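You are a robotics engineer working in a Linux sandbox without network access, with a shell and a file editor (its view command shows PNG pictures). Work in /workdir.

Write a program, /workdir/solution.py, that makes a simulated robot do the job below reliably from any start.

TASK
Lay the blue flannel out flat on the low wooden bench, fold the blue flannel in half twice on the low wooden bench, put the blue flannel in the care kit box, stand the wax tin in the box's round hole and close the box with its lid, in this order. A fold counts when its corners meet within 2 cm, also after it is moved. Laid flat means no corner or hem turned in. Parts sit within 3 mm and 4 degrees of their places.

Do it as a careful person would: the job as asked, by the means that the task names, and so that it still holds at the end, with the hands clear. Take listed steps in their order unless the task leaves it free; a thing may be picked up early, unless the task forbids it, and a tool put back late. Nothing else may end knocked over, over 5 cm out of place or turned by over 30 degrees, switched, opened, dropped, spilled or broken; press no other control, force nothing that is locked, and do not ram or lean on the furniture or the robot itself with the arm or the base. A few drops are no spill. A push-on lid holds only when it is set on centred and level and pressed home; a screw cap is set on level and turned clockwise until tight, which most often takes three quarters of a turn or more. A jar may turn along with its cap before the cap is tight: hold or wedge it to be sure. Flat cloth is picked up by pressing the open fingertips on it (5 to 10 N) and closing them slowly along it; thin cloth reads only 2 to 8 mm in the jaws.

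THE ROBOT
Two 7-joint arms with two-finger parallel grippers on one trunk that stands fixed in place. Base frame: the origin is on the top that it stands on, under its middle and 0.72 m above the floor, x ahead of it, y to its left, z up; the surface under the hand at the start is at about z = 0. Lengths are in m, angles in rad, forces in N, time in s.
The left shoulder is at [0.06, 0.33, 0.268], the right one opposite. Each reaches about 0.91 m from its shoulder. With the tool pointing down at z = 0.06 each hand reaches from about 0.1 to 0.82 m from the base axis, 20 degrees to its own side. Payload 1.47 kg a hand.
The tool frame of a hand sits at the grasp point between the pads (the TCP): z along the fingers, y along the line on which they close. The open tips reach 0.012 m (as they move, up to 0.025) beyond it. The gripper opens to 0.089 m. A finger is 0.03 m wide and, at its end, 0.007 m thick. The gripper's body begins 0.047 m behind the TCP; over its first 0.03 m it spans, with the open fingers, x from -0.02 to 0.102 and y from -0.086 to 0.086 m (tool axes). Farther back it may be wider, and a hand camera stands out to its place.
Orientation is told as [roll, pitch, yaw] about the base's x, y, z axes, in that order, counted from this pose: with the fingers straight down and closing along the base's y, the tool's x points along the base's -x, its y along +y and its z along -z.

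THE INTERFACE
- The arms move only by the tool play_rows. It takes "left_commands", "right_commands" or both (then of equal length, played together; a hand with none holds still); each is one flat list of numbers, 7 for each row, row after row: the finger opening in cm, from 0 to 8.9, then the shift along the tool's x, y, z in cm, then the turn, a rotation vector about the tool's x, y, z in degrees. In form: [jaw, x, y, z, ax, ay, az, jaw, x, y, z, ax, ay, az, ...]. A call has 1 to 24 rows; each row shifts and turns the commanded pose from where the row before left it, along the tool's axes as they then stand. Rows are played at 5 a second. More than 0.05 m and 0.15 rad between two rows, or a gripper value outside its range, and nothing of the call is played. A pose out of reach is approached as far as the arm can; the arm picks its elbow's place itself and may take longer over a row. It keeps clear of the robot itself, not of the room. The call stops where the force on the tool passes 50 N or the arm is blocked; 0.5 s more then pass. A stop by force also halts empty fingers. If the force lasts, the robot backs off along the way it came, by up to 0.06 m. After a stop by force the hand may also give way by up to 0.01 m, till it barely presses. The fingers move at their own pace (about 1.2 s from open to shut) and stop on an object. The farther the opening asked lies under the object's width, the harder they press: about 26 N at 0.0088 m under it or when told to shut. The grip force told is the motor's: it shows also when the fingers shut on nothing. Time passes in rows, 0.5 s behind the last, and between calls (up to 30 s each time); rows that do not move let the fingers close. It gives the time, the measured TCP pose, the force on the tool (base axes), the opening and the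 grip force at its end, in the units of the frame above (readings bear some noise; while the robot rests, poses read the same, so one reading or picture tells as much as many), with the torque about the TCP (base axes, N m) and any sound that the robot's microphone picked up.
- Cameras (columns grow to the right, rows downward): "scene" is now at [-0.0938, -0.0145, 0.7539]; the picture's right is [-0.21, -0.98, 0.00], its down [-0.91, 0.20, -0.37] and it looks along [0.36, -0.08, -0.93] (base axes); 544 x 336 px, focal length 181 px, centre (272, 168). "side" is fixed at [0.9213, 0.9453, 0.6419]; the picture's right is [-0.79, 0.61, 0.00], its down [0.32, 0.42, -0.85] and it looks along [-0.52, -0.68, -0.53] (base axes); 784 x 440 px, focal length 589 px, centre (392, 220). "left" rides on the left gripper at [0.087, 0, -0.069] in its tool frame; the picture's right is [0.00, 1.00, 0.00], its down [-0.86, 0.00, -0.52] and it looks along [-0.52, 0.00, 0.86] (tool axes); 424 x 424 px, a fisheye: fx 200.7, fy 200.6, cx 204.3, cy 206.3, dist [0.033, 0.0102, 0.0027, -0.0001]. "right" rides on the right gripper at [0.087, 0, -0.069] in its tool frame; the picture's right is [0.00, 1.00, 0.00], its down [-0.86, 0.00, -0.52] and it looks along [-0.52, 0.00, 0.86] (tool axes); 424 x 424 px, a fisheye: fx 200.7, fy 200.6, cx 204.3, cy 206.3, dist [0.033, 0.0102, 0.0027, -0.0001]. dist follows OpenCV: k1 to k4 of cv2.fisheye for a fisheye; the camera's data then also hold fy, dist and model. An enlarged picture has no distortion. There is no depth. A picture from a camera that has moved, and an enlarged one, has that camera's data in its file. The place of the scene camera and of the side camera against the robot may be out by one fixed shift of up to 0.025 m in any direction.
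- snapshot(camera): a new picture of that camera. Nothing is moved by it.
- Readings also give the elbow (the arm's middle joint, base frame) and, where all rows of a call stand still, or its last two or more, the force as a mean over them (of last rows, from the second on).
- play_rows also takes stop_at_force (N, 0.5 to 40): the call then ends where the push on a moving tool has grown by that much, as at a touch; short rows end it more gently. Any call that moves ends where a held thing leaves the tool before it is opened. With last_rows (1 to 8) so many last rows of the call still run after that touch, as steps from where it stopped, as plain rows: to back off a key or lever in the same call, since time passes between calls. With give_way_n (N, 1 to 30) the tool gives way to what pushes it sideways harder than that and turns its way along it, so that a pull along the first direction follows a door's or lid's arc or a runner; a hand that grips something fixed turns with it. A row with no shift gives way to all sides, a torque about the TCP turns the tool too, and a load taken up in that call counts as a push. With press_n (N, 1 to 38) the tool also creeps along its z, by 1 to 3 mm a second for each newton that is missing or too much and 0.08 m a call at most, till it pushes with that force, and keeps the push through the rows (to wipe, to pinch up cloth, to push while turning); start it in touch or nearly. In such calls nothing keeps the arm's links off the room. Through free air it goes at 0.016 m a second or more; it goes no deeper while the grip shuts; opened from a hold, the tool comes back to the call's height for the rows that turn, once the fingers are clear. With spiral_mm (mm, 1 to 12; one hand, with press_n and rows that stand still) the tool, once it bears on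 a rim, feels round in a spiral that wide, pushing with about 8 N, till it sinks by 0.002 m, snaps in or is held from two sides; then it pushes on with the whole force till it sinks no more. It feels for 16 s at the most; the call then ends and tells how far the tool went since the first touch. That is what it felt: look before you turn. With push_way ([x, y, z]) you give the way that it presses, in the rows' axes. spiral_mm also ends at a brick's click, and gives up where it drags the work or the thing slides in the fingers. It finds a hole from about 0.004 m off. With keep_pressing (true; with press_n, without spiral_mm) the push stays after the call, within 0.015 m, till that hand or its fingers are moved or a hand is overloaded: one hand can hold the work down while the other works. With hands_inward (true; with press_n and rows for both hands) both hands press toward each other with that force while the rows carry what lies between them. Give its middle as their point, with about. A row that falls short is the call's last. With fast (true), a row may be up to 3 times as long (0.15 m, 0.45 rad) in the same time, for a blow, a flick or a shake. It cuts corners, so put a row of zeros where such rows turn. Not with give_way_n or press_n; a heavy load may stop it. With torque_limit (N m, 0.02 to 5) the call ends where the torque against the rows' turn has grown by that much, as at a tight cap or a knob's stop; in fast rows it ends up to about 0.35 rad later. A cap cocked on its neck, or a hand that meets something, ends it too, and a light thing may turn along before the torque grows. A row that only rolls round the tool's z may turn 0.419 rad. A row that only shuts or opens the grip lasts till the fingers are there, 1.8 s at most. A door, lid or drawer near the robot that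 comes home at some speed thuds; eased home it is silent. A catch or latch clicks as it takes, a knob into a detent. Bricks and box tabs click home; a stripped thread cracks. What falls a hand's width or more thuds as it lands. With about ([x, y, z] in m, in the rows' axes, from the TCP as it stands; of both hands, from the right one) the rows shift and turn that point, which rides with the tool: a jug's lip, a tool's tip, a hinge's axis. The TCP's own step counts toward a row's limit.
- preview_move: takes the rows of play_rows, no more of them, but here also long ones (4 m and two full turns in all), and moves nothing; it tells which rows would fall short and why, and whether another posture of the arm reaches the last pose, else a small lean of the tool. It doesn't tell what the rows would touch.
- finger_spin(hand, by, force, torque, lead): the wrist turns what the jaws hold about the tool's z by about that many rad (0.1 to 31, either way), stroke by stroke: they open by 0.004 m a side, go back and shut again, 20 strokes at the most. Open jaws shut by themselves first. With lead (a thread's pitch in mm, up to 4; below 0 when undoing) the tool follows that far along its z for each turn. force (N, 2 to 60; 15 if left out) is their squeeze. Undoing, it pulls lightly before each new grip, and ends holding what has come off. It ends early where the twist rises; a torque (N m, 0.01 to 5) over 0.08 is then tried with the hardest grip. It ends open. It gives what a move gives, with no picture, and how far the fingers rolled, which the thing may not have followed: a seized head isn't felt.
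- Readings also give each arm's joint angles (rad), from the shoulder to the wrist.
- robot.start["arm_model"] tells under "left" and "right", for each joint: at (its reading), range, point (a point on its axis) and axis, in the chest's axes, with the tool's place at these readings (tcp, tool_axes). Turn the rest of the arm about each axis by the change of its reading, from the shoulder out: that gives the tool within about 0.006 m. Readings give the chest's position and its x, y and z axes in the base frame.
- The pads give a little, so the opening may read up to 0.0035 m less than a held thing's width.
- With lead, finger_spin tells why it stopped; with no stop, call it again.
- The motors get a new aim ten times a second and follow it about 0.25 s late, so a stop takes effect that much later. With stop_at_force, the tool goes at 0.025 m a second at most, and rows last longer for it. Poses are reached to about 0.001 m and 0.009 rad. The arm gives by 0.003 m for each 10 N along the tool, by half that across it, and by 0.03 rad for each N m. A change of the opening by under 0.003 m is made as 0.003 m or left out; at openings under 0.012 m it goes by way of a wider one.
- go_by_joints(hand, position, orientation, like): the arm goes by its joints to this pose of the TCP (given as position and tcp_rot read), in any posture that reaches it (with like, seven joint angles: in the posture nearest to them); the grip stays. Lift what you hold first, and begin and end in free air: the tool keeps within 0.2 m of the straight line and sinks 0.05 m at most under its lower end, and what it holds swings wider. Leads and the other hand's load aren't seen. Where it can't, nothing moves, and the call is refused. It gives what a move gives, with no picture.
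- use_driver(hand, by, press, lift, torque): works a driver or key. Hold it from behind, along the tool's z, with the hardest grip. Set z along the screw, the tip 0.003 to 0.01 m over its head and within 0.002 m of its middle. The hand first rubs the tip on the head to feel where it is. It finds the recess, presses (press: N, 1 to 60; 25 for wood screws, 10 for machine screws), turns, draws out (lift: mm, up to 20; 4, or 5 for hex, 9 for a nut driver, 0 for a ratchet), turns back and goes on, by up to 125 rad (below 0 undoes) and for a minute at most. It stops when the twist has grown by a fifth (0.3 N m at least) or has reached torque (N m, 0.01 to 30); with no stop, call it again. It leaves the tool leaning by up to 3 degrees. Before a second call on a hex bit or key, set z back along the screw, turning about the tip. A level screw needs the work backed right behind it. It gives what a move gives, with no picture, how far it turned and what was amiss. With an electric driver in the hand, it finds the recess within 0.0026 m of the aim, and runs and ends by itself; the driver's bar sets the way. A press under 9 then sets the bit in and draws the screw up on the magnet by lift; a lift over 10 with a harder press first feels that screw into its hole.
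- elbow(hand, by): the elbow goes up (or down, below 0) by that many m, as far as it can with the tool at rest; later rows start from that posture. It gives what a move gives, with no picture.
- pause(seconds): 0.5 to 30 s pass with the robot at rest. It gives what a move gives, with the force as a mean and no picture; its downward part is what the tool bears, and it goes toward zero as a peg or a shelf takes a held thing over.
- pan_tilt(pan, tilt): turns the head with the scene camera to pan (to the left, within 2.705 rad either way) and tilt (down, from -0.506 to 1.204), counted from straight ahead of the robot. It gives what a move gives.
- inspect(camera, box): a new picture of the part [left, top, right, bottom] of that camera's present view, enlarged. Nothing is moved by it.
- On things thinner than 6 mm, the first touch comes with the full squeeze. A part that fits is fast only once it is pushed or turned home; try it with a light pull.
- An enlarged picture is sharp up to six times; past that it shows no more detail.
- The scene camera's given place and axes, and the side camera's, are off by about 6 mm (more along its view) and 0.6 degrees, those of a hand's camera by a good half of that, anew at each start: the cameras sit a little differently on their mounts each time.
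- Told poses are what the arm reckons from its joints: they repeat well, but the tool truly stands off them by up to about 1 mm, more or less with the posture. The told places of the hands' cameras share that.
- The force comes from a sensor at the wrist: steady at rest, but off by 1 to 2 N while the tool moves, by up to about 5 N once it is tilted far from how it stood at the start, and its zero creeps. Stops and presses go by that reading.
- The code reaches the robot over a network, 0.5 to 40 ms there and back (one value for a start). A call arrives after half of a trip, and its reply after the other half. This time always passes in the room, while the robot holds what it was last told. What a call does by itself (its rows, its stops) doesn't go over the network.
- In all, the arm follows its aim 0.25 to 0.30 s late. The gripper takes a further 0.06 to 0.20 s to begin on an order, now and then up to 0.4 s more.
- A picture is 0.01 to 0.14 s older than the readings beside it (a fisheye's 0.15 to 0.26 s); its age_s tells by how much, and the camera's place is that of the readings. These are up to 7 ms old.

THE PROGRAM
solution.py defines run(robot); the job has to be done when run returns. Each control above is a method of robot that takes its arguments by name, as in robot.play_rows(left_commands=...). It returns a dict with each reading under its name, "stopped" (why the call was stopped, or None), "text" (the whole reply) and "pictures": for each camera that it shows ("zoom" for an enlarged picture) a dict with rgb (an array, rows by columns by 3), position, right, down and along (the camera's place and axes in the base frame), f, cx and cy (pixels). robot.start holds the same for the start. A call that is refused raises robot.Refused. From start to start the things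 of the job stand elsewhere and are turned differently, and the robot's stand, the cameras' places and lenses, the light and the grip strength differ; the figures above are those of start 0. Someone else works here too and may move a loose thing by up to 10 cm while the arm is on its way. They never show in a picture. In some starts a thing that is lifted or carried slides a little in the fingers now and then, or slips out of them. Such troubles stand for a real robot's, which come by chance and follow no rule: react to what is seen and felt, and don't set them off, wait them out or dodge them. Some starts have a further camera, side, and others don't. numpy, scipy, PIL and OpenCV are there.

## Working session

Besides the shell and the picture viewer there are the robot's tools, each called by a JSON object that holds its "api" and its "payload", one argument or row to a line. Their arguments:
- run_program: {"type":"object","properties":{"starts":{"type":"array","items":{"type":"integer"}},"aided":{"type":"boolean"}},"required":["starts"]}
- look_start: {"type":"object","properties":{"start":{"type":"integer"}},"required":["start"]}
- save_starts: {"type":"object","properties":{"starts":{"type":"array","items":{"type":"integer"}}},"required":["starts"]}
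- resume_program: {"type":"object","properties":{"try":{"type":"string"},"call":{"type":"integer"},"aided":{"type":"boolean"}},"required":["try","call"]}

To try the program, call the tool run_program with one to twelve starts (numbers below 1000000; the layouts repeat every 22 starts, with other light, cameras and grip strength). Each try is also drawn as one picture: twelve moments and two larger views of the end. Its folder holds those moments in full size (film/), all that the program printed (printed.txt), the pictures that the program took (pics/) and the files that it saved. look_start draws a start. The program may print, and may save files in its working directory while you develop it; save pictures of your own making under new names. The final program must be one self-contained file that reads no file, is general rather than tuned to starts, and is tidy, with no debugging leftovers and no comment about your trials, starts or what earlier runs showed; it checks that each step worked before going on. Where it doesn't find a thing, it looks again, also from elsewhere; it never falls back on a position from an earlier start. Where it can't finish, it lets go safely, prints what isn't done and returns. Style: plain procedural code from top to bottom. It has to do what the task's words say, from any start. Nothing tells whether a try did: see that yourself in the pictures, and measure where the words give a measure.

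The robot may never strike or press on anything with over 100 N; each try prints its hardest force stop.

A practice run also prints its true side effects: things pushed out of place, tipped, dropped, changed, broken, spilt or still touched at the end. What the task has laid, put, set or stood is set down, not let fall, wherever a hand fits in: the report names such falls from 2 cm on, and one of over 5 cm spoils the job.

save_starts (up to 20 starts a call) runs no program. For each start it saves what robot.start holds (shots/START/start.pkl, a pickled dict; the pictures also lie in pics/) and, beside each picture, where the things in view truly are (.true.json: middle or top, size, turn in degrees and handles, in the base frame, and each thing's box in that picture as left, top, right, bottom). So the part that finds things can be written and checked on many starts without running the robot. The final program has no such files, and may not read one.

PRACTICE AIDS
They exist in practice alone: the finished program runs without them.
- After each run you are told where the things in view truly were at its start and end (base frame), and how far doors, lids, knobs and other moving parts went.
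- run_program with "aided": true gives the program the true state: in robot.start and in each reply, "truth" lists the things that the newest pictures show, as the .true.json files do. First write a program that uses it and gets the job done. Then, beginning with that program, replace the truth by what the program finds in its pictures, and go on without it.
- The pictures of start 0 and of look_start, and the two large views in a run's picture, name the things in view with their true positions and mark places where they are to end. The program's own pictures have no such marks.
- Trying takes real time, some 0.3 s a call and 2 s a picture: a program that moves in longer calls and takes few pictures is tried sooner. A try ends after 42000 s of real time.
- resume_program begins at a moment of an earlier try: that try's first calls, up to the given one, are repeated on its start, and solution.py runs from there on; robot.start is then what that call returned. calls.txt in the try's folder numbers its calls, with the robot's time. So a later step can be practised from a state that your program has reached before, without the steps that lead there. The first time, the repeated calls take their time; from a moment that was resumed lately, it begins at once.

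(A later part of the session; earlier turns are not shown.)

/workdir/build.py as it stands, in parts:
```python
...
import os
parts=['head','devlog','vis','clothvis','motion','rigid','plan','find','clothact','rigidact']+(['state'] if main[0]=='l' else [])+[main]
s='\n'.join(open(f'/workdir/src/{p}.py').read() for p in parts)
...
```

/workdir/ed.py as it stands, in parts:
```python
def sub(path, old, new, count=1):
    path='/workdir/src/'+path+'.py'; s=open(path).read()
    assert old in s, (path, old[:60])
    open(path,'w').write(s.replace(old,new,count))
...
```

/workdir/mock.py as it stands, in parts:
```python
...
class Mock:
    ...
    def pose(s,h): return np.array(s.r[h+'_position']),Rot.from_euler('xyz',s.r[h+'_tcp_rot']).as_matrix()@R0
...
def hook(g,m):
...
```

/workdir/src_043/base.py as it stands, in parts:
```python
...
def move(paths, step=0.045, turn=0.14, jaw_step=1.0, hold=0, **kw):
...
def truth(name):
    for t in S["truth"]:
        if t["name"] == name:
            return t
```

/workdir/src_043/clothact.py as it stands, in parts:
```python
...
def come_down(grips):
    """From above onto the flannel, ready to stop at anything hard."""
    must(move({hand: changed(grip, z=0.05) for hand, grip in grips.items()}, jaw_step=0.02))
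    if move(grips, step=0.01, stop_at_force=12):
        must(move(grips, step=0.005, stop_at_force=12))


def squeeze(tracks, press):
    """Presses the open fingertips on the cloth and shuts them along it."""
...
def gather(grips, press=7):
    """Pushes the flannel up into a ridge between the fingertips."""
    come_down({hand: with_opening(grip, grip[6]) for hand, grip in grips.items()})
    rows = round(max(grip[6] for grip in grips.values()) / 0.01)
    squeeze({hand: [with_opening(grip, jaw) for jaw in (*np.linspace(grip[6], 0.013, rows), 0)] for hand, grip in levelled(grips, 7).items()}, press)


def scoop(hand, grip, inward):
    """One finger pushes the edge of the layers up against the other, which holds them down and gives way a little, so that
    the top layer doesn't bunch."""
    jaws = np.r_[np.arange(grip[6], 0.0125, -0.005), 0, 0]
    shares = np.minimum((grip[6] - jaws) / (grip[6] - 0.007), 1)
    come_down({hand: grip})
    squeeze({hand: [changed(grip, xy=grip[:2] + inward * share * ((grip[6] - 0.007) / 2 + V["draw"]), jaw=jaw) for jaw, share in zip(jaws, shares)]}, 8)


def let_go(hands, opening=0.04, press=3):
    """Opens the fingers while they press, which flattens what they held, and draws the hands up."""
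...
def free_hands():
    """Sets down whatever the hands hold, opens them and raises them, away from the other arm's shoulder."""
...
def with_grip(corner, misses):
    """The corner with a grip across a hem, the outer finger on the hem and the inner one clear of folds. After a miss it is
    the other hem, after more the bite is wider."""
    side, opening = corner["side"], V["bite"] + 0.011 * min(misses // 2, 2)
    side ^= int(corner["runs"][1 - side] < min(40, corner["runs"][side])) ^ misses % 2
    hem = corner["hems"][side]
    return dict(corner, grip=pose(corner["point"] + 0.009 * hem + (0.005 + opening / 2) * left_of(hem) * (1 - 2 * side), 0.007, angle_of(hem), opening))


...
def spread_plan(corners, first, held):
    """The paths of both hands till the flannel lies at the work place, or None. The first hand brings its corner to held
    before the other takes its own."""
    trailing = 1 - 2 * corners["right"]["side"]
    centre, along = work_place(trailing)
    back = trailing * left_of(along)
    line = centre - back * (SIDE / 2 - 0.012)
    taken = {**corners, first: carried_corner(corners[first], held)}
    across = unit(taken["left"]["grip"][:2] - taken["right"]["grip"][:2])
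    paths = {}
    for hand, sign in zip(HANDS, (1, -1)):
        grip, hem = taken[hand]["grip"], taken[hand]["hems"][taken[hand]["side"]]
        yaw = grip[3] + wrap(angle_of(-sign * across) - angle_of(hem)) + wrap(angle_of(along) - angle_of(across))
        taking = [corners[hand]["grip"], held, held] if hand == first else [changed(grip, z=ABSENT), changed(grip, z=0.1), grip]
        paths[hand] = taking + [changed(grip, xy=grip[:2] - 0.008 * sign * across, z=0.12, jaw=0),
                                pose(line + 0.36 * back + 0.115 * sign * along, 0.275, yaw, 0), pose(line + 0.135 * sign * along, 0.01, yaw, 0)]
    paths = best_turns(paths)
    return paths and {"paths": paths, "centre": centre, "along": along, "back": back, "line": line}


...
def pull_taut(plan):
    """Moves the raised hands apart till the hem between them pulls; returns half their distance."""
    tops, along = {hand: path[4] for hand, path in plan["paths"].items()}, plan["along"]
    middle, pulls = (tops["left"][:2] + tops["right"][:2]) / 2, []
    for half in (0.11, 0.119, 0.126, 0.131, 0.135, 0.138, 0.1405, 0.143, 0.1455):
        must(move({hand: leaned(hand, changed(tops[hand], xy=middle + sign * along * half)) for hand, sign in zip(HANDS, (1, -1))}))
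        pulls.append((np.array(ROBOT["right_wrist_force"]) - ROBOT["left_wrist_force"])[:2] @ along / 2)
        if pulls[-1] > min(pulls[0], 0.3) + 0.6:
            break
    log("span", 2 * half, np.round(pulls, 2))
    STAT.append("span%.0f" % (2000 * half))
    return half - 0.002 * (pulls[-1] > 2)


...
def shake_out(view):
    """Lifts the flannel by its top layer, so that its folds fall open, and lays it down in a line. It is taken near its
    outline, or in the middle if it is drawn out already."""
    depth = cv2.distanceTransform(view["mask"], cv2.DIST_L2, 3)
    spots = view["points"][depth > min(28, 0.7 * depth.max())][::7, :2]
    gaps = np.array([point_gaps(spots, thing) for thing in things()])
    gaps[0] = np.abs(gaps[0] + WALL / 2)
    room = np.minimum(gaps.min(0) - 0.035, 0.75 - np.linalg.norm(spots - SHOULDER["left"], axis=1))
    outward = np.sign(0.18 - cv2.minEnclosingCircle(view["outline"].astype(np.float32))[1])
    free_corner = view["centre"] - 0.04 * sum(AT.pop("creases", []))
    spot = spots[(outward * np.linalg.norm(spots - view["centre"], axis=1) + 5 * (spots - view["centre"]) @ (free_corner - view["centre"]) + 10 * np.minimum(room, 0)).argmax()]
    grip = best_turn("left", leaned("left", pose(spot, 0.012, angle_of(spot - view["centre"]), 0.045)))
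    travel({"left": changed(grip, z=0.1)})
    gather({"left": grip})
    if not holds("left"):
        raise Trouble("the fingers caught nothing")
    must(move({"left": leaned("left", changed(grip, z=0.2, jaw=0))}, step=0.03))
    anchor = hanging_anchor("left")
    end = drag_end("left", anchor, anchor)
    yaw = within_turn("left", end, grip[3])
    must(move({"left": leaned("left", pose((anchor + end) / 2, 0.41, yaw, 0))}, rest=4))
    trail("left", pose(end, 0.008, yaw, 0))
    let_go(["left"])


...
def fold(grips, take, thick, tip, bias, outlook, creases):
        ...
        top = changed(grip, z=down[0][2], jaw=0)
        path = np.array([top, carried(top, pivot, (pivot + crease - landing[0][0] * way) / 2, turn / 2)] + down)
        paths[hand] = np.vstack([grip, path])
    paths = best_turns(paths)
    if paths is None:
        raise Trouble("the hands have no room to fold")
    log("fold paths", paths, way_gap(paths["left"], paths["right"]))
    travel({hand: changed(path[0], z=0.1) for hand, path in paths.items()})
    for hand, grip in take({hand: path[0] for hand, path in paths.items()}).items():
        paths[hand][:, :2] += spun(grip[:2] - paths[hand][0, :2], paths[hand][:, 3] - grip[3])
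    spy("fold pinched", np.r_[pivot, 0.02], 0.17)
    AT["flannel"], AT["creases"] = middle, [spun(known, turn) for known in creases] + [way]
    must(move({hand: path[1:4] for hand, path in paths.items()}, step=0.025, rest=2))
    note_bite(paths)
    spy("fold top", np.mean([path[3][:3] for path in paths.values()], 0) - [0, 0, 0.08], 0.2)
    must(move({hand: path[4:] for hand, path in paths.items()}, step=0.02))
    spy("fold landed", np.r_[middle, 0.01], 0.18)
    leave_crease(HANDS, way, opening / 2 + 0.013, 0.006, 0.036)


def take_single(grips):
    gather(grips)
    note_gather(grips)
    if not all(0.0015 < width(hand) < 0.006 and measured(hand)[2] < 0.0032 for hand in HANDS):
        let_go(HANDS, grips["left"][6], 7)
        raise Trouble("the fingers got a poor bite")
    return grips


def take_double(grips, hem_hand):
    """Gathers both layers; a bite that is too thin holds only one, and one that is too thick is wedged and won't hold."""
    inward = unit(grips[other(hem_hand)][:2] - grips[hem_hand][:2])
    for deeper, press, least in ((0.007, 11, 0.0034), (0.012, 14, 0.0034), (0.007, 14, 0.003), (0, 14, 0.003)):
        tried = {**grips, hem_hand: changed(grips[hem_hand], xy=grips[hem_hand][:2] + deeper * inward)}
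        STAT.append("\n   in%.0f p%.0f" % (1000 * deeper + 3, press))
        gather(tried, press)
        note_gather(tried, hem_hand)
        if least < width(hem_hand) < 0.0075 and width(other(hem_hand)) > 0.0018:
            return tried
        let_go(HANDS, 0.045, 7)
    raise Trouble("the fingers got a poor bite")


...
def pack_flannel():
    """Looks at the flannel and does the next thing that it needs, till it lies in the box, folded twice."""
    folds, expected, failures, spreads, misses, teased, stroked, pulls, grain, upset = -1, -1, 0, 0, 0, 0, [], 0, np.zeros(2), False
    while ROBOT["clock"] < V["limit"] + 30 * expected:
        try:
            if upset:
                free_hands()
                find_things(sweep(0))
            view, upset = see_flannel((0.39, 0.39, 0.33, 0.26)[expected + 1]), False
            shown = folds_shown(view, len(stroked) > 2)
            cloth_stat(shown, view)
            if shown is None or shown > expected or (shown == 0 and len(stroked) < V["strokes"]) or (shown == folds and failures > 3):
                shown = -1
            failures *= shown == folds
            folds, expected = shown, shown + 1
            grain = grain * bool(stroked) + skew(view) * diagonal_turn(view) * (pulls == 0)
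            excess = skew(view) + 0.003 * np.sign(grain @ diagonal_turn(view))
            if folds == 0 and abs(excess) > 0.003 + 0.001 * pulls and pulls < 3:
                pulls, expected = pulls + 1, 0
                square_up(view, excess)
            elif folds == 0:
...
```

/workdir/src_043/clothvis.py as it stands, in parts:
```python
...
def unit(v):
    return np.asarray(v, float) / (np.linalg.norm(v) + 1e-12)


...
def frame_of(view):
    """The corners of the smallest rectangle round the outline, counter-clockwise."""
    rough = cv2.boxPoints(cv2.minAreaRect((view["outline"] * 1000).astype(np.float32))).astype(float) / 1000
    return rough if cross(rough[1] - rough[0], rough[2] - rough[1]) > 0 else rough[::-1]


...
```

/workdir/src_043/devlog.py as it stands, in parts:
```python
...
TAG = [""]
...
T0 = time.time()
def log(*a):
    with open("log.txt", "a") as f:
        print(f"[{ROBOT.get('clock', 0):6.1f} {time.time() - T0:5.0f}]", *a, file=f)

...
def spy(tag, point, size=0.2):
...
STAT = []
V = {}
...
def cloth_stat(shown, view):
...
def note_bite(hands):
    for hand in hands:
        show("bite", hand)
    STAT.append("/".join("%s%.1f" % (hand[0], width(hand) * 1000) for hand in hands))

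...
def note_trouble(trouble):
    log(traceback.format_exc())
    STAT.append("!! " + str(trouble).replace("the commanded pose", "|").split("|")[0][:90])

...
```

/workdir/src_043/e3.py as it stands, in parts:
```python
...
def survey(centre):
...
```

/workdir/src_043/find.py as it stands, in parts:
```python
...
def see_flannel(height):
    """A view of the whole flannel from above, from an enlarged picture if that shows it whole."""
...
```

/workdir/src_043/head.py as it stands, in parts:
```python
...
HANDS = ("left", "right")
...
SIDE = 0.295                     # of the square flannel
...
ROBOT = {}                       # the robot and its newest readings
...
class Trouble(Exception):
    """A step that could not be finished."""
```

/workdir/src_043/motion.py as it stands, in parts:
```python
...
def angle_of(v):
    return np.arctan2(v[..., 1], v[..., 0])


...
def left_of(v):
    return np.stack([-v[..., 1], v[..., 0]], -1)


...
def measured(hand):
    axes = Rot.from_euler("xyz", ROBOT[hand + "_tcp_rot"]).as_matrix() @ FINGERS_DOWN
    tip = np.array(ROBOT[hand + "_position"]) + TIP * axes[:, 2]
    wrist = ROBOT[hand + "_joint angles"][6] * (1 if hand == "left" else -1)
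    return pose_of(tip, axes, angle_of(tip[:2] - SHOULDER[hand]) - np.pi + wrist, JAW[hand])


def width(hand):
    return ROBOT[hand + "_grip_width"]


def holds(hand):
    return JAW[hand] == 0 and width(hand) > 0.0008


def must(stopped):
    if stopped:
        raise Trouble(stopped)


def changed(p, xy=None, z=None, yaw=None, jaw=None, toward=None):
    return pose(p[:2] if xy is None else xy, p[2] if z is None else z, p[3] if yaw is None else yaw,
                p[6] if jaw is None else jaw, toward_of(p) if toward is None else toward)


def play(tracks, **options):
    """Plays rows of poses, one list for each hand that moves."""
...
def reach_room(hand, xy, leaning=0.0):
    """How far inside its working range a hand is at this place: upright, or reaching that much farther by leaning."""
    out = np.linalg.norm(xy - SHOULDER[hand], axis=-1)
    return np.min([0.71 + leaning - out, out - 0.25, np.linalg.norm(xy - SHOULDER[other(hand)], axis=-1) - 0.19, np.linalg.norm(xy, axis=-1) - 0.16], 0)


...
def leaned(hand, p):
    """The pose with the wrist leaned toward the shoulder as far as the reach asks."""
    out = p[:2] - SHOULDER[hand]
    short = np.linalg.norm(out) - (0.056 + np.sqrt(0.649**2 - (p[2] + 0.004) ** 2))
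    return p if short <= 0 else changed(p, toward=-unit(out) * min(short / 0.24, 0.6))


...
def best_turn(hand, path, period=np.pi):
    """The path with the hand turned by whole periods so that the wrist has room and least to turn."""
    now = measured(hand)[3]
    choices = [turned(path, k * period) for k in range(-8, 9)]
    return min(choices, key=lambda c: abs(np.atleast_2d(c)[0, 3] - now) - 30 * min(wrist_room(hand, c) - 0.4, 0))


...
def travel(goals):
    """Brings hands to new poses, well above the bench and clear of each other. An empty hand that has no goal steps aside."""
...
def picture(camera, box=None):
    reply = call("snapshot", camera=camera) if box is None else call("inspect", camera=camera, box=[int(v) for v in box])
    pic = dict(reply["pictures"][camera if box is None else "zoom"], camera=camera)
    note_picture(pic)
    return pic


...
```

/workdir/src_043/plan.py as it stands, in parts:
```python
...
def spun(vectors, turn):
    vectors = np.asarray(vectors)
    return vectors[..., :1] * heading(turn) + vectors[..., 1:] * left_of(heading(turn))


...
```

```bash
cd /workdir && cat ed.py build.py | head -60 && cat > /tmp/p1.py <<'E'
from ed import *
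sub('clothact','''    """The corner with a grip across a hem, the outer finger on the hem and the inner one clear of folds. After a miss it is
    the other hem, after more the bite is wider."""
    side, opening = corner["side"], V["bite"] + 0.011 * min(misses // 2, 2)''','''    """The corner with a grip across a hem, short of the tip, the outer finger just off the cloth and the inner one clear of
    folds. After a miss it is the other hem, after more the bite is wider."""
    side, wider = corner["side"], 0.01 * min(misses // 2, 2)''')
sub('clothact','pose(corner["point"] + 0.009 * hem + (0.005 + opening / 2) * left_of(hem) * (1 - 2 * side), 0.007, angle_of(hem), opening))',
 'pose(corner["point"] + V["along"] * hem + (0.015 + wider / 2) * left_of(hem) * (1 - 2 * side), 0.007, angle_of(hem), 0.04 + wider))')
sub('clothact','''    paths = {}
    for hand, sign in zip(HANDS, (1, -1)):
        grip, hem = taken''','''    half, paths = (SIDE - sum((corner["grip"][:2] - corner["point"]) @ corner["hems"][corner["side"]] for corner in taken.values())) / 2, {}
    for hand, sign in zip(HANDS, (1, -1)):
        grip, hem = taken''')
sub('clothact','pose(line + 0.36 * back + 0.115 * sign * along, 0.275, yaw, 0), pose(line + 0.135 * sign * along, 0.01, yaw, 0)]','pose(line + 0.36 * back + (half - 0.024) * sign * along, 0.275, yaw, 0), pose(line + half * sign * along, 0.01, yaw, 0)]')
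sub('clothact','"back": back, "line": line}','"back": back, "line": line, "half": half}')
sub('clothact','for half in (0.11, 0.119, 0.126, 0.131, 0.135, 0.138, 0.1405, 0.143, 0.1455):','for half in plan["half"] + np.array([-0.029, -0.02, -0.013, -0.008, -0.004, -0.001, 0.002, 0.0045, 0.007]):')
sub('clothact','STAT.append("span%.0f" % (2000 * half))','STAT.append("span%.0f" % (2000 * (half - plan["half"])))')
sub('clothact','''    for hand, grip in take({hand: path[0] for hand, path in paths.items()}).items():
        paths[hand][:, :2] += spun(grip[:2] - paths[hand][0, :2], paths[hand][:, 3] - grip[3])
''','''    take({hand: path[0] for hand, path in paths.items()})
    for hand, path in paths.items():
        inward = unit(pivot - path[0, :2])
        path[:, :2] += spun(inward * ((measured(hand) - path[0])[:2] @ inward + V["slack"]), path[:, 3] - path[0, 3])
''')
sub('clothact','''        raise Trouble("the fingers got a poor bite")
    return grips
''','''        raise Trouble("the fingers got a poor bite")
''')
sub('clothact','''            return tried
''','''            return
''')
sub('clothact','''((0.007, 11, 0.0034), (0.012, 14, 0.0034), (0.007, 14, 0.003), (0, 14, 0.003))''','''((0.007, 11, 0.0031), (0.007, 14, 0.0031), (0.002, 14, 0.0026))''')
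sub('clothact','''def scoop(hand''','''def skim(grip, press):
    """Gathers the top layer with a light touch; tells whether the left hand got that alone."""
    come_down({"left": grip})
    play({"left": [grip] * 5}, press_n=press)
    STAT.append("skim p%.1f g%.0f z%.1f" % (press, 1000 * grip[6], 1000 * measured("left")[2]))
    squeeze({"left": [changed(measured("left"), jaw=jaw) for jaw in (*np.arange(grip[6], 0.0125, -0.006), 0)]}, press)
    return 0.0012 < width("left") < 0.00305


def scoop(hand''')
sub('clothact','''    grip = best_turn("left", leaned("left", pose(spot, 0.012, angle_of(spot - view["centre"]), 0.045)))
    travel({"left": changed(grip, z=0.1)})
    gather({"left": grip})
    if not holds("left"):
        raise Trouble("the fingers caught nothing")
''','''    grip = best_turn("left", leaned("left", pose(spot, 0.016, angle_of(np.subtract(*frame_of(view)[:2])), 0.04)))
    travel({"left": changed(grip, z=0.1)})
    press = 2.0
    for _ in range(4):
        if skim(grip, press):
            break
        thick = holds("left")
        let_go(["left"], 0.04, press)
        press = max(1, press + (-0.6 if thick else 1))
    else:
        if not skim(grip, 5) and not holds("left"):
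            raise Trouble("the fingers caught nothing")
''')
sub('clothact','''    must(move({"left": leaned("left", pose((anchor + end) / 2, 0.41, yaw, 0))}, rest=4))
''','''    must(move({"left": leaned("left", pose((anchor + end) / 2, 0.41, yaw, 0))}, rest=4))
    spy("hang", np.r_[(anchor + end) / 2, 0.22], 0.42)
    note_bite(["left"])
''')
sub('clothact','''            cloth_stat(shown, view)
''','''            cloth_stat(shown, view)
            if expected >= V["stop"]: return view
''')
E
PYTHONPATH=. python3 /tmp/p1.py
cat > src/e8.py <<'E'

ORDER = XORDER

def true_corners():
    return np.array(truth("blue flannel")["own_corners"])


def probe(view, k0):
    rect = frame_of(view)
    variants = [("g", p, g) for g, p in ((0.045, 2), (0.03, 1), (0.045, 3.5), (0.03, 2), (0.045, 1), (0.03, 3.5))]
    variants = variants[k0 % 6:] + variants[:k0 % 6] + [("s", p, 0) for p in ((1, 2.5), (2.5, 1))[k0 % 2]]
    for n, (kind, press, opening) in enumerate(variants):
        try:
            oc = true_corners()
            groups = [np.flatnonzero(np.linalg.norm(oc - c, axis=1) < 0.08) for c in oc]
            tops = sorted({g[oc[g, 2].argmax()] for g in groups if len(g) > 1 and reach_room("left", oc[g[0], :2]) > -0.02})
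            if not tops:
                return
            t = tops[n % len(tops)]
            g = groups[t][np.argsort(-oc[groups[t], 2])]
            j = np.linalg.norm(rect - oc[t, :2], axis=1).argmin()
            h1, h2 = unit(rect[j - 1] - rect[j]), unit(rect[j - 3] - rect[j])
            if n // 2 % 2: h1, h2 = h2, h1
            STAT.append("\n  %s%s" % (kind, "".join(map(str, g))))
            def moved(tag):
                TAG[0] = tag
                picture("left")
                d = true_corners() - oc
                STAT.append(tag[6:] + "(" + " ".join("%.0f" % (1000 * np.linalg.norm(d[i])) for i in g) + ")")
            if kind == "g":
                grip = best_turn("left", leaned("left", pose(oc[t, :2] + 0.038 * h1 + 0.028 * h2, 0.016, angle_of(h2), opening)))
                travel({"left": changed(grip, z=0.08)})
                skim(grip, press)
                moved("probe gathered")
                p = measured("left")
                STAT.append("z%.1f" % (1000 * p[2]))
                must(move({"left": changed(p, z=0.035, jaw=0)}, step=0.015, rest=1))
                moved("probe lifted")
                STAT.append("w%.1f" % (1000 * width("left")))
                must(move({"left": changed(p, z=p[2] + 0.003, jaw=0)}, step=0.015))
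                let_go(["left"], opening, max(press, 2))
                moved("probe after")
            else:
                out = -unit(h1 + h2)
                path = best_turn("left", [leaned("left", pose(oc[t, :2] + a * out, 0.016, angle_of(out) + np.pi / 2, 0)) for a in (-0.03, -0.005)])
                travel({"left": changed(path[0], z=0.08)})
                come_down({"left": path[0]})
                play({"left": [path[0]] * 5}, press_n=press)
                z = measured("left")[2]
                STAT.append("slide p%.1f z%.1f" % (press, 1000 * z))
                play({"left": list(np.linspace(changed(path[0], z=z), changed(path[1], z=z), 8))}, press_n=press)
                STAT.append("z%.1f" % (1000 * measured("left")[2]))
                must(move({"left": changed(measured("left"), z=0.08, jaw=0.04)}))
                moved("probe slid")
        except Trouble as e:
            note_trouble(e); free_hands()


def run(robot):
    ROBOT.update(robot.start, robot=robot)
    k = int(np.argmin(np.linalg.norm(np.array(ORDER) - robot.start["left_position"], axis=1)))
    V.update({"limit": 400, "tries": 6, "bias1": 0.0, "tip": 0.55, "bias2": 0.0, "thick": 0.0015, "tease": 0.07, "lead": 12, "strokes": 1,
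              "draw": 0.007, "along": (0.021, 0.032)[k % 2], "slack": 0.001, "stop": 1 if k >= 8 else 2})
    V.update(XVAR)
    log(k, V); print("k", k)
    try:
        survey()
        view = pack_flannel()
        probe(view, k)
        view = see_flannel(0.35)
        cloth_stat(None, view)
        V["stop"], V["limit"] = 9, 560
        try:
            shake_out(view)
        except Trouble as e:
            note_trouble(e); free_hands()
        cloth_stat(None, see_flannel(0.39))
        pack_flannel()
    except Trouble as e:
        note_trouble(e); free_hands()
    except Exception:
        log(traceback.format_exc()); STAT.append(traceback.format_exc()[-150:])
        free_hands()
    log("STAT", *STAT)
    print("real", round(time.time() - T0))
E
cat mock.py | head -80
```

```text
def sub(path, old, new, count=1):
    path='/workdir/src/'+path+'.py'; s=open(path).read()
    assert old in s, (path, old[:60])
    open(path,'w').write(s.replace(old,new,count))
def cut(path, start, end, new):
    path='/workdir/src/'+path+'.py'; s=open(path).read(); a=s.index(start); b=s.index(end,a) if end else len(s)
    open(path,'w').write(s[:a]+new+s[b:])
import sys,pickle,ast
main=sys.argv[1]; starts=[int(a) for a in sys.argv[2:]]
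import os
parts=['head','devlog','vis','clothvis','motion','rigid','plan','find','clothact','rigidact']+(['state'] if main[0]=='l' else [])+[main]
s='\n'.join(open(f'/workdir/src/{p}.py').read() for p in parts)
s=s.replace('XORDER',str([pickle.load(open(f'/workdir/shots/{i}/start.pkl','rb'))['left_position'] for i in starts]))
s=s.replace('XVAR',os.environ.get('VAR','{}'))
ast.parse(s); open('/workdir/solution.py','w').write(s)
"""Kinematic stand-in for the robot with a crude renderer: lets all code paths run and checks row limits."""
import sys,pickle,numpy as np,glob,json,os,cv2
from scipy.spatial.transform import Rotation as Rot
R0=np.diag([-1.,1,-1])
rng=np.random.default_rng(0)
TEX=1+0.12*cv2.GaussianBlur(rng.normal(size=(1600,1600)),(0,0),2)*5
def H(a): return np.array([np.cos(a),np.sin(a)])
def rect(c,yaw,a,b): u,v=H(yaw)*a/2,H(yaw+np.pi/2)*b/2; return np.array([u+v,v-u,-u-v,u-v])+c[:2]
class Mock:
    class Refused(Exception): pass
    def __init__(s,i):
        s.start=pickle.load(open(f'/workdir/shots/{i}/start.pkl','rb')); th={}
        for f in glob.glob(f'/workdir/shots/{i}/pics/*.true.json'):
            for t in json.load(open(f))['things']: th[t['name']]=t
        s.r={k:v for k,v in s.start.items() if k!='pictures'}
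        s.box=np.r_[np.array(th['care kit box inside']['top'][:2])+[-.0248,.0248],np.pi/4,0]
        s.lid=np.r_[th['maple box lid']['centre'][:2],np.radians(th['maple box lid']['yaw']),0]; s.tin=np.r_[th['red wax tin']['centre'][:2],0,0]
        oc=np.array(th['blue flannel']['own_corners'])[:,:2]; d=oc[2]-oc[3]; n=np.array([d[1],-d[0]])/np.linalg.norm(d)*0.13
        s.cloth=np.array([oc[3]+n,oc[2]+n,oc[2],oc[3]]); s.own=None; s.held=None; s.cam=s.start['pictures']['left']; s.tell(); s.start['truth']=s.r['truth']; s.start['pictures']={}
    def tell(s):
        oc=np.c_[s.cloth if s.own is None else s.own,[0]*4]
        s.r['truth']=[dict(name='blue flannel',own_corners=oc.tolist(),centre=[*s.cloth.mean(0),0],top_z=.01,lies_open=.99)]+[dict(name=n,centre=[*p[:2],p[3]],yaw=np.degrees(p[2]),tilt=0) for n,p in(('care kit box',s.box),('maple box lid',s.lid),('red wax tin',s.tin))]
    def pose(s,h): return np.array(s.r[h+'_position']),Rot.from_euler('xyz',s.r[h+'_tcp_rot']).as_matrix()@R0
    def play_rows(s,fast=False,**k):
        s.r['stopped']=None
        for h in('left','right'):
            if h+'_commands' not in k: continue
            rows=np.array(k[h+'_commands']).reshape(-1,7); assert len(rows)<=24
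            p,R=s.pose(h); q=list(s.r[h+'_joint angles']); sh=np.array([.06,.33 if h=='left' else -.33]); q[2]=0
            for r in rows:
                m=3 if fast else 1
                assert np.linalg.norm(r[1:4])<=5*m and np.radians(np.linalg.norm(r[4:]))<=.15*m and 0<=r[0]<=8.9,r
                a0=np.arctan2(*(p[:2]-sh)[::-1]); dp=R@r[1:4]/100; p=p+dp;R=R@Rot.from_rotvec(r[4:],degrees=True).as_matrix()
                q[6]+=(-np.radians(r[6])-(np.arctan2(*(p[:2]-sh)[::-1])-a0))*(1 if h=='left' else -1)
                w=p-0.0*R[:,2]-0.3*R[:,2]; d=np.linalg.norm([np.linalg.norm(w[:2]-sh)-0.076,w[2]-0.321])
                if d>0.655 or abs(q[6])>3.05: print('  !! out of range',h,p.round(3),round(d,3),round(q[6],2))
                if h=='left':
                    if s.held is not None: s.held+=[dp[0],dp[1],-np.radians(r[6]),dp[2]]
                    if r[0]>0.1: s.held=None
                    elif s.held is None:
                        for t in(s.tin,s.lid):
                            if np.linalg.norm(t[:2]-p[:2])<.01 and p[2]<t[3]+.05: s.held=t
            if k.get('stop_at_force') in (3,4) and h=='left':
                dz=(0.053 if s.held is s.lid else 0.018 if s.held is s.tin else 0.048 if s.lid[3]>0.02 else 0.037)+0.025-p[2]; p=p+[0,0,dz]
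                if s.held is not None: s.held[3]+=dz
            if k.get('press_n') and p[2]<0.04: p[2]=0.0263
            s.r[h+'_position']=list(p);s.r[h+'_tcp_rot']=list(Rot.from_matrix(R@R0).as_euler('xyz'));s.r[h+'_joint angles']=q
            s.r[h+'_grip_width']=max(rows[-1,0]/100,.004) if s.held is None or h=='right' else (.051 if s.held is s.tin else .02);s.r[h+'_grasp_force']=25
        s.r['clock']+=len(rows)*.2+.5
        return dict(s.r,pictures={})
    def go_by_joints(s,hand,position,orientation,like):
        p0,R0_=s.pose(hand); s.r['stopped']=None; s.r[hand+'_joint angles']=list(like); s.r[hand+'_position']=list(position); s.r[hand+'_tcp_rot']=list(orientation); s.r['clock']+=1.5
        p,R=s.pose(hand); sh=np.array([.06,.33 if hand=='left' else -.33]); w=p-0.3*R[:,2]; d=np.linalg.norm([np.linalg.norm(w[:2]-sh)-0.076,w[2]-0.321])
        if d>0.655 or abs(like[6])>3.05: print('  !! joints out of range',hand,p.round(3),round(d,3),round(like[6],2))
        if hand=='left' and s.held is not None: s.held+=[*(p-p0)[:2],np.arctan2(R[1,0],R[0,0])-np.arctan2(R0_[1,0],R0_[0,0]),(p-p0)[2]]
        return dict(s.r,pictures={})
    def pause(s,seconds): return dict(s.r,pictures={})
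    def camera(s,h):
        p,R=s.pose(h); al=np.array([-.52,0,.854]); return dict(s.cam,position=p+R@[.087,0,-.069],right=R[:,1],along=R@al,down=R@np.cross(al,[0,1,0]))
    def render(s,c):
        eye,d=s.g['rays'](c,np.stack(np.meshgrid(np.arange(424.),np.arange(424.)),-1),np.zeros(6)); d[...,2]=np.minimum(d[...,2],-1e-3)
        at=lambda z:(eye+d*((z-eye[2])/d[...,2:]))[...,:2]
        def loc(p,z): q=at(z+p[3])-p[:2]; return q@H(p[2]),q@H(p[2]+np.pi/2)
        ij=((at(0)+.5)*1000).astype(int)%1600; im=TEX[ij[...,0],ij[...,1]][...,None]*np.array([160,120,90.])
        u,v=loc(s.box,.005); ins=(abs(u)<.106)&(abs(v)<.141); im[ins]=(65,80,65); im[ins&(v>.065)]=(130,75,55)
        u,v=loc(s.box,.015); im[(abs(u)<.106)&(abs(v-.103)<.038)&(np.hypot(u,v-.1)>.027)]=(225,185,115)
        q=at(.002); e=np.roll(s.cloth,-1,0)-s.cloth; cr=np.array([e[k,0]*(q[...,1]-s.cloth[k,1])-e[k,1]*(q[...,0]-s.cloth[k,0]) for k in range(4)])
        im[(cr>0).all(0)|(cr<0).all(0)]=(70,120,190)
        for z in np.linspace(0.005,.044,12):
            u,v=loc(s.box,z); o=np.maximum(abs(u)-.106,abs(v)-.141); im[(o<0)&(o>-.006)]=(130,75,55)
        u,v=loc(s.tin,.032); im[np.hypot(u,v)<.026]=(150,140,135); im[np.hypot(u,v)<.0205]=(110,100,97)
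        u,v=loc(s.lid,.01); im[(abs(u)<.106)&(abs(v)<.141)]=(225,185,115)
        u,v=loc(s.lid,.025); im[np.hypot(u,v)<.01]=(170,120,20)
        s.tell(); return dict(c,rgb=np.clip(cv2.GaussianBlur(im,(0,0),.7),0,255).astype(np.uint8))
    def snapshot(s,camera): p=s.render(s.camera(camera)); return dict(s.r,pictures={camera:p})
    def inspect(s,camera,box):
        assert min(box)>=0 and max(box)<=424,box
        c=s.camera(camera); _,d=s.g['rays'](c,np.array([[(box[0]+box[2])/2,(box[1]+box[3])/2]]),np.zeros(6)); al=d[0]; ri=np.cross(c['down'],al); ri/=np.linalg.norm(ri)
        p=s.render(dict(position=c['position'],along=al,right=ri,down=np.cross(al,ri),f=212/np.tan((box[2]-box[0])/400),cx=212,cy=212)); return dict(s.r,pictures={'zoom':p})
def hook(g,m):
```

```bash
cd /workdir && sed -n 80,140p mock.py; python3 build.py e8 16 19 3 20 15 21 10 13 9 17 2 18 && timeout 550 python3 mock.py 16 2>&1 | tail -5; tail -30 /tmp/mock16/log.txt | cut -c1-200
```

```text
def hook(g,m):
    def after(name,f):
        o=g[name]
        def w(*a,**k): r=o(*a,**k); f(r,*a); m.tell(); return r
        g[name]=w
    AT=g['AT']; ang=g['angle_of']
    def sp(r,plan): m.cloth=rect(plan['centre'],ang(plan['along']),.296,.28)
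    def st(r,*a): m.cloth=rect(m.cloth.mean(0),ang(m.cloth[0]-m.cloth[1]),.296,.296); m.cloth[[1,3]]+=(m.cloth.mean(0)-m.cloth[[1,3]])*.02;m.cloth[[0,2]]-=(m.cloth.mean(0)-m.cloth[[0,2]])*.02
    def fo(r,grips,take,*a): m.cloth=rect(AT["flannel"],ang(AT["creases"][-1]),.148,.296 if len(AT["creases"])==1 else .15)
    def bo(r,*a): m.cloth=rect(m.box[:2]+.035*H(-np.pi/4),m.box[2],.15,.15)
    after('lay_out',sp); after('fold',fo); after('into_box',bo); after('smooth',st)
    o=g['second_corner']
    def sc(first,corner,near,bite):
        p=corner['point']; d=(near-p)/np.linalg.norm(near-p); n=np.array([-d[1],d[0]])*(1-2*corner['side'])*.12
        m.cloth=np.array([p,p+.26*d,p+.26*d+n,p+n]); m.tell(); return o(first,corner,near,bite)
    g['second_corner']=sc
if __name__=='__main__':
    for i in sys.argv[1:]:
        os.makedirs('/tmp/mock'+i,exist_ok=True);os.chdir('/tmp/mock'+i)
        if os.path.exists('log.txt'): os.remove('log.txt')
        g={};exec(compile(open('/workdir/solution.py').read(),'/workdir/solution.py','exec'),g);m=Mock(int(i));m.g=g;hook(g,m);g['run'](m);print(i,*g['STAT'])
 353s s0 a1.01 D17/15 [296 296 296 296] o0.99 z10: way-51 turn-15 tip0.35 l4.0/r4.0 sym148,148,-148,-148 l4.0/r4.0 
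 377s s1 a0.51 [148 148 296 296] o0.99 z10: hem l way9 turn-30 tip0.55 
   in10 p11 l4.0/r4.0 sym-148,-148,148,148 l4.0/r4.0 
 402s s2 a0.26 [148 148 150 150] o0.99 z10: l4.0 l4.0 l4.0 
 423s s2 a0.24 [150 150 150 150] o0.99 z10:
[ 410.9    32] bite left [ 0.4058  0.1006  0.0014 -1.4241 -0.0102  0.0692  0.    ] F [0.1, 0.0, 0.0] w 0.004 25 q [np.float64(0.548073751163902), 0.1, 0, 2.1, 0, 0.9, np.float64(2.3031290714727)]
[ 412.4    32] bite left [ 0.4142  0.1018  0.04   -1.4241 -0.      0.      0.    ] F [0.1, 0.0, 0.0] w 0.004 25 q [np.float64(0.548073751163902), 0.1, 0, 2.1, 0, 0.9, np.float64(2.292448948374605)]
[ 417.7    32] bite left [ 0.7392  0.2796  0.016  -0.7859 -0.      0.      0.    ] F [0.1, 0.0, 0.0] w 0.004 25 q [np.float64(0.548073751163902), 0.1, 0, 2.1, 0, 0.9, np.float64(2.4323822418375145)]
[ 422.9    33] shape share 0.242 [0.1445 0.1448 0.1449 0.1449] rect 0.144 0.145 gap 0.0014
[ 422.9    33] seen 2 true [[0.7109487373415291, 0.336117279836453, 0.0], [0.6048827201635469, 0.23005126265847087, 0.0], [0.7109487373415291, 0.12398524548048875, 0.0], [0.8170147545195112, 0.2300512
[ 425.1    33] rough [0.6886 0.2524 0.0147] 0.7761622
[ 425.1    33] fit [0.6863 0.2548 0.7857 0.044  0.     0.    ] 176 176 bias -0.02 scatter 0.37
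[ 425.1    33] check box box share 0.85 err mm [ 0.1 -0. ] deg 0.0 z 0.044 [0. 0.] true [np.float64(0.6861999999999999), np.float64(0.2548), np.float64(0.0)] 0
[ 425.1    33] STAT 
 19s sNone a0.26 [130 130 169 169] o0.99 z10: pair(l1* rx)drag266 (60,60)z1.3 l4.0 pair(l0* r1)drag0 (60,60)z1.3 r4.0 span14 
 75s sNone a0.96 D0/-0 [280 280 296 296] o0.99 z10: hem0 295 l3:38/r2:38 
 89s s0 a1.01 D17/16 [296 296 296 296] o0.99 z10: diag 31 in45 pull9.7 
 103s s0 a1.01 D17/17 [296 296 296 296] o0.99 z10: diag 31 in45 pull10.0 
 117s s0 a1.01 D17/16 [296 296 296 296] o0.99 z10: diag 31 in45 pull9.6 
 131s s0 a1.02 D17/17 [296 296 296 296] o0.99 z10: way129 turn-8 tip0.35 l4.0/r4.0 sym148,148,-148,-148 l4.0/r4.0 
 156s s1 a0.51 [148 148 296 296] o0.99 z10: hem r way-6 turn-45 tip0.55 
   in10 p11 l4.0/r4.0 sym148,148,-148,-148 l4.0/r4.0 
 181s s2 a0.26 [148 148 150 150] o0.99 z10: 
 183s sNone a0.26 [148 148 150 150] o0.99 z10: skim p2.0 g40 z16.0 l4.0 skim p1.4 g40 z16.0 l4.0 skim p1.0 g40 z16.0 l4.0 skim p1.0 g40 z16.0 l4.0 skim p5.0 g40 z16.0 l4.0 l4.0 
 240s sNone a0.26 [148 148 150 150] o0.99 z10: 
 243s s2 a0.26 [148 148 150 150] o0.99 z10: pair(l1* r2)drag102 (60,60)z1.3 l4.0 pair(l0* r1)drag0 (60,60)z1.3 r4.0 span14 
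 297s sNone a0.96 D0/0 [280 280 296 296] o0.99 z10: hem0 296 l0:39/r1:39 
 311s s0 a1.02 D17/15 [296 296 296 296] o0.99 z10: diag 31 in45 pull9.2 
 325s s0 a1.01 D17/16 [296 296 296 296] o0.99 z10: diag 31 in45 pull9.7 
 339s s0 a1.01 D17/17 [296 296 296 296] o0.99 z10: diag 31 in45 pull9.9 
 353s s0 a1.01 D17/15 [296 296 296 296] o0.99 z10: way-51 turn-15 tip0.35 l4.0/r4.0 sym148,148,-148,-148 l4.0/r4.0 
 377s s1 a0.51 [148 148 296 296] o0.99 z10: hem l way9 turn-30 tip0.55 
   in10 p11 l4.0/r4.0 sym-148,-148,148,148 l4.0/r4.0 
 402s s2 a0.26 [148 148 150 150] o0.99 z10: l4.0 l4.0 l4.0 
 423s s2 a0.24 [150 150 150 150] o0.99 z10:
```

```bash
cd /workdir && cat > /tmp/mk2.py <<'E'
import sys; sys.path.insert(0,'/workdir')
from mock import *
os.makedirs('/tmp/mockx',exist_ok=True);os.chdir('/tmp/mockx')
g={};exec(compile(open('/workdir/solution.py').read().replace('= 9, 560','= 9, 100'),'/workdir/solution.py','exec'),g);m=Mock(int(sys.argv[1]));m.g=g;hook(g,m)
g['true_corners']=lambda: np.c_[m.cloth[[0,0,1,1]],[.001,.003,.004,.001]]
g['run'](m);print(*g['STAT'])
E
timeout 550 python3 /tmp/mk2.py 9 2>&1 | tail -14 | cut -c1-200
```

```text
 102s s0 a1.01 D17/18 [296 296 296 296] o0.99 z10: diag 31 in45 pull10.1 
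 116s s0 a1.02 D17/16 [296 296 296 296] o0.99 z10: diag 31 in45 pull9.7 
 130s s0 a1.01 D17/17 [296 296 296 296] o0.99 z10: way-51 turn-15 tip0.35 l4.0/r4.0 sym148,148,-148,-148 l4.0/r4.0 
 154s s1 a0.51 [148 148 296 296] o0.99 z10: 
  g10 skim p3.5 g45 z16.0 l4.0 gathered(0 0) z16.0 lifted(0 0) w4.0 after(0 0) 
  g23 skim p2.0 g30 z16.0 l4.0 gathered(0 0) z16.0 lifted(0 0) w4.0 after(0 0) 
  g10 skim p1.0 g45 z16.0 l4.0 gathered(0 0) z16.0 lifted(0 0) w4.0 after(0 0) 
  g23 skim p3.5 g30 z16.0 l4.0 gathered(0 0) z16.0 lifted(0 0) w4.0 after(0 0) 
  g10 skim p2.0 g45 z16.0 l4.0 gathered(0 0) z16.0 lifted(0 0) w4.0 after(0 0) 
  g23 skim p1.0 g30 z16.0 l4.0 gathered(0 0) z16.0 lifted(0 0) w4.0 after(0 0) 
  s10 slide p1.0 z16.0 z16.0 slid(0 0) 
  s23 slide p2.5 z16.0 z16.0 slid(0 0) 
 244s sNone a0.51 [148 148 296 296] o0.99 z10: skim p2.0 g40 z16.0 l4.0 skim p1.4 g40 z16.0 l4.0 skim p1.0 g40 z16.0 l4.0 skim p1.0 g40 z16.0 l4.0 skim p5.0 g40 z16.0 l4.0 l4.0 
 302s sNone a0.51 [148 148 296 296] o0.99 z10: !! the flannel would not lie as it should
```

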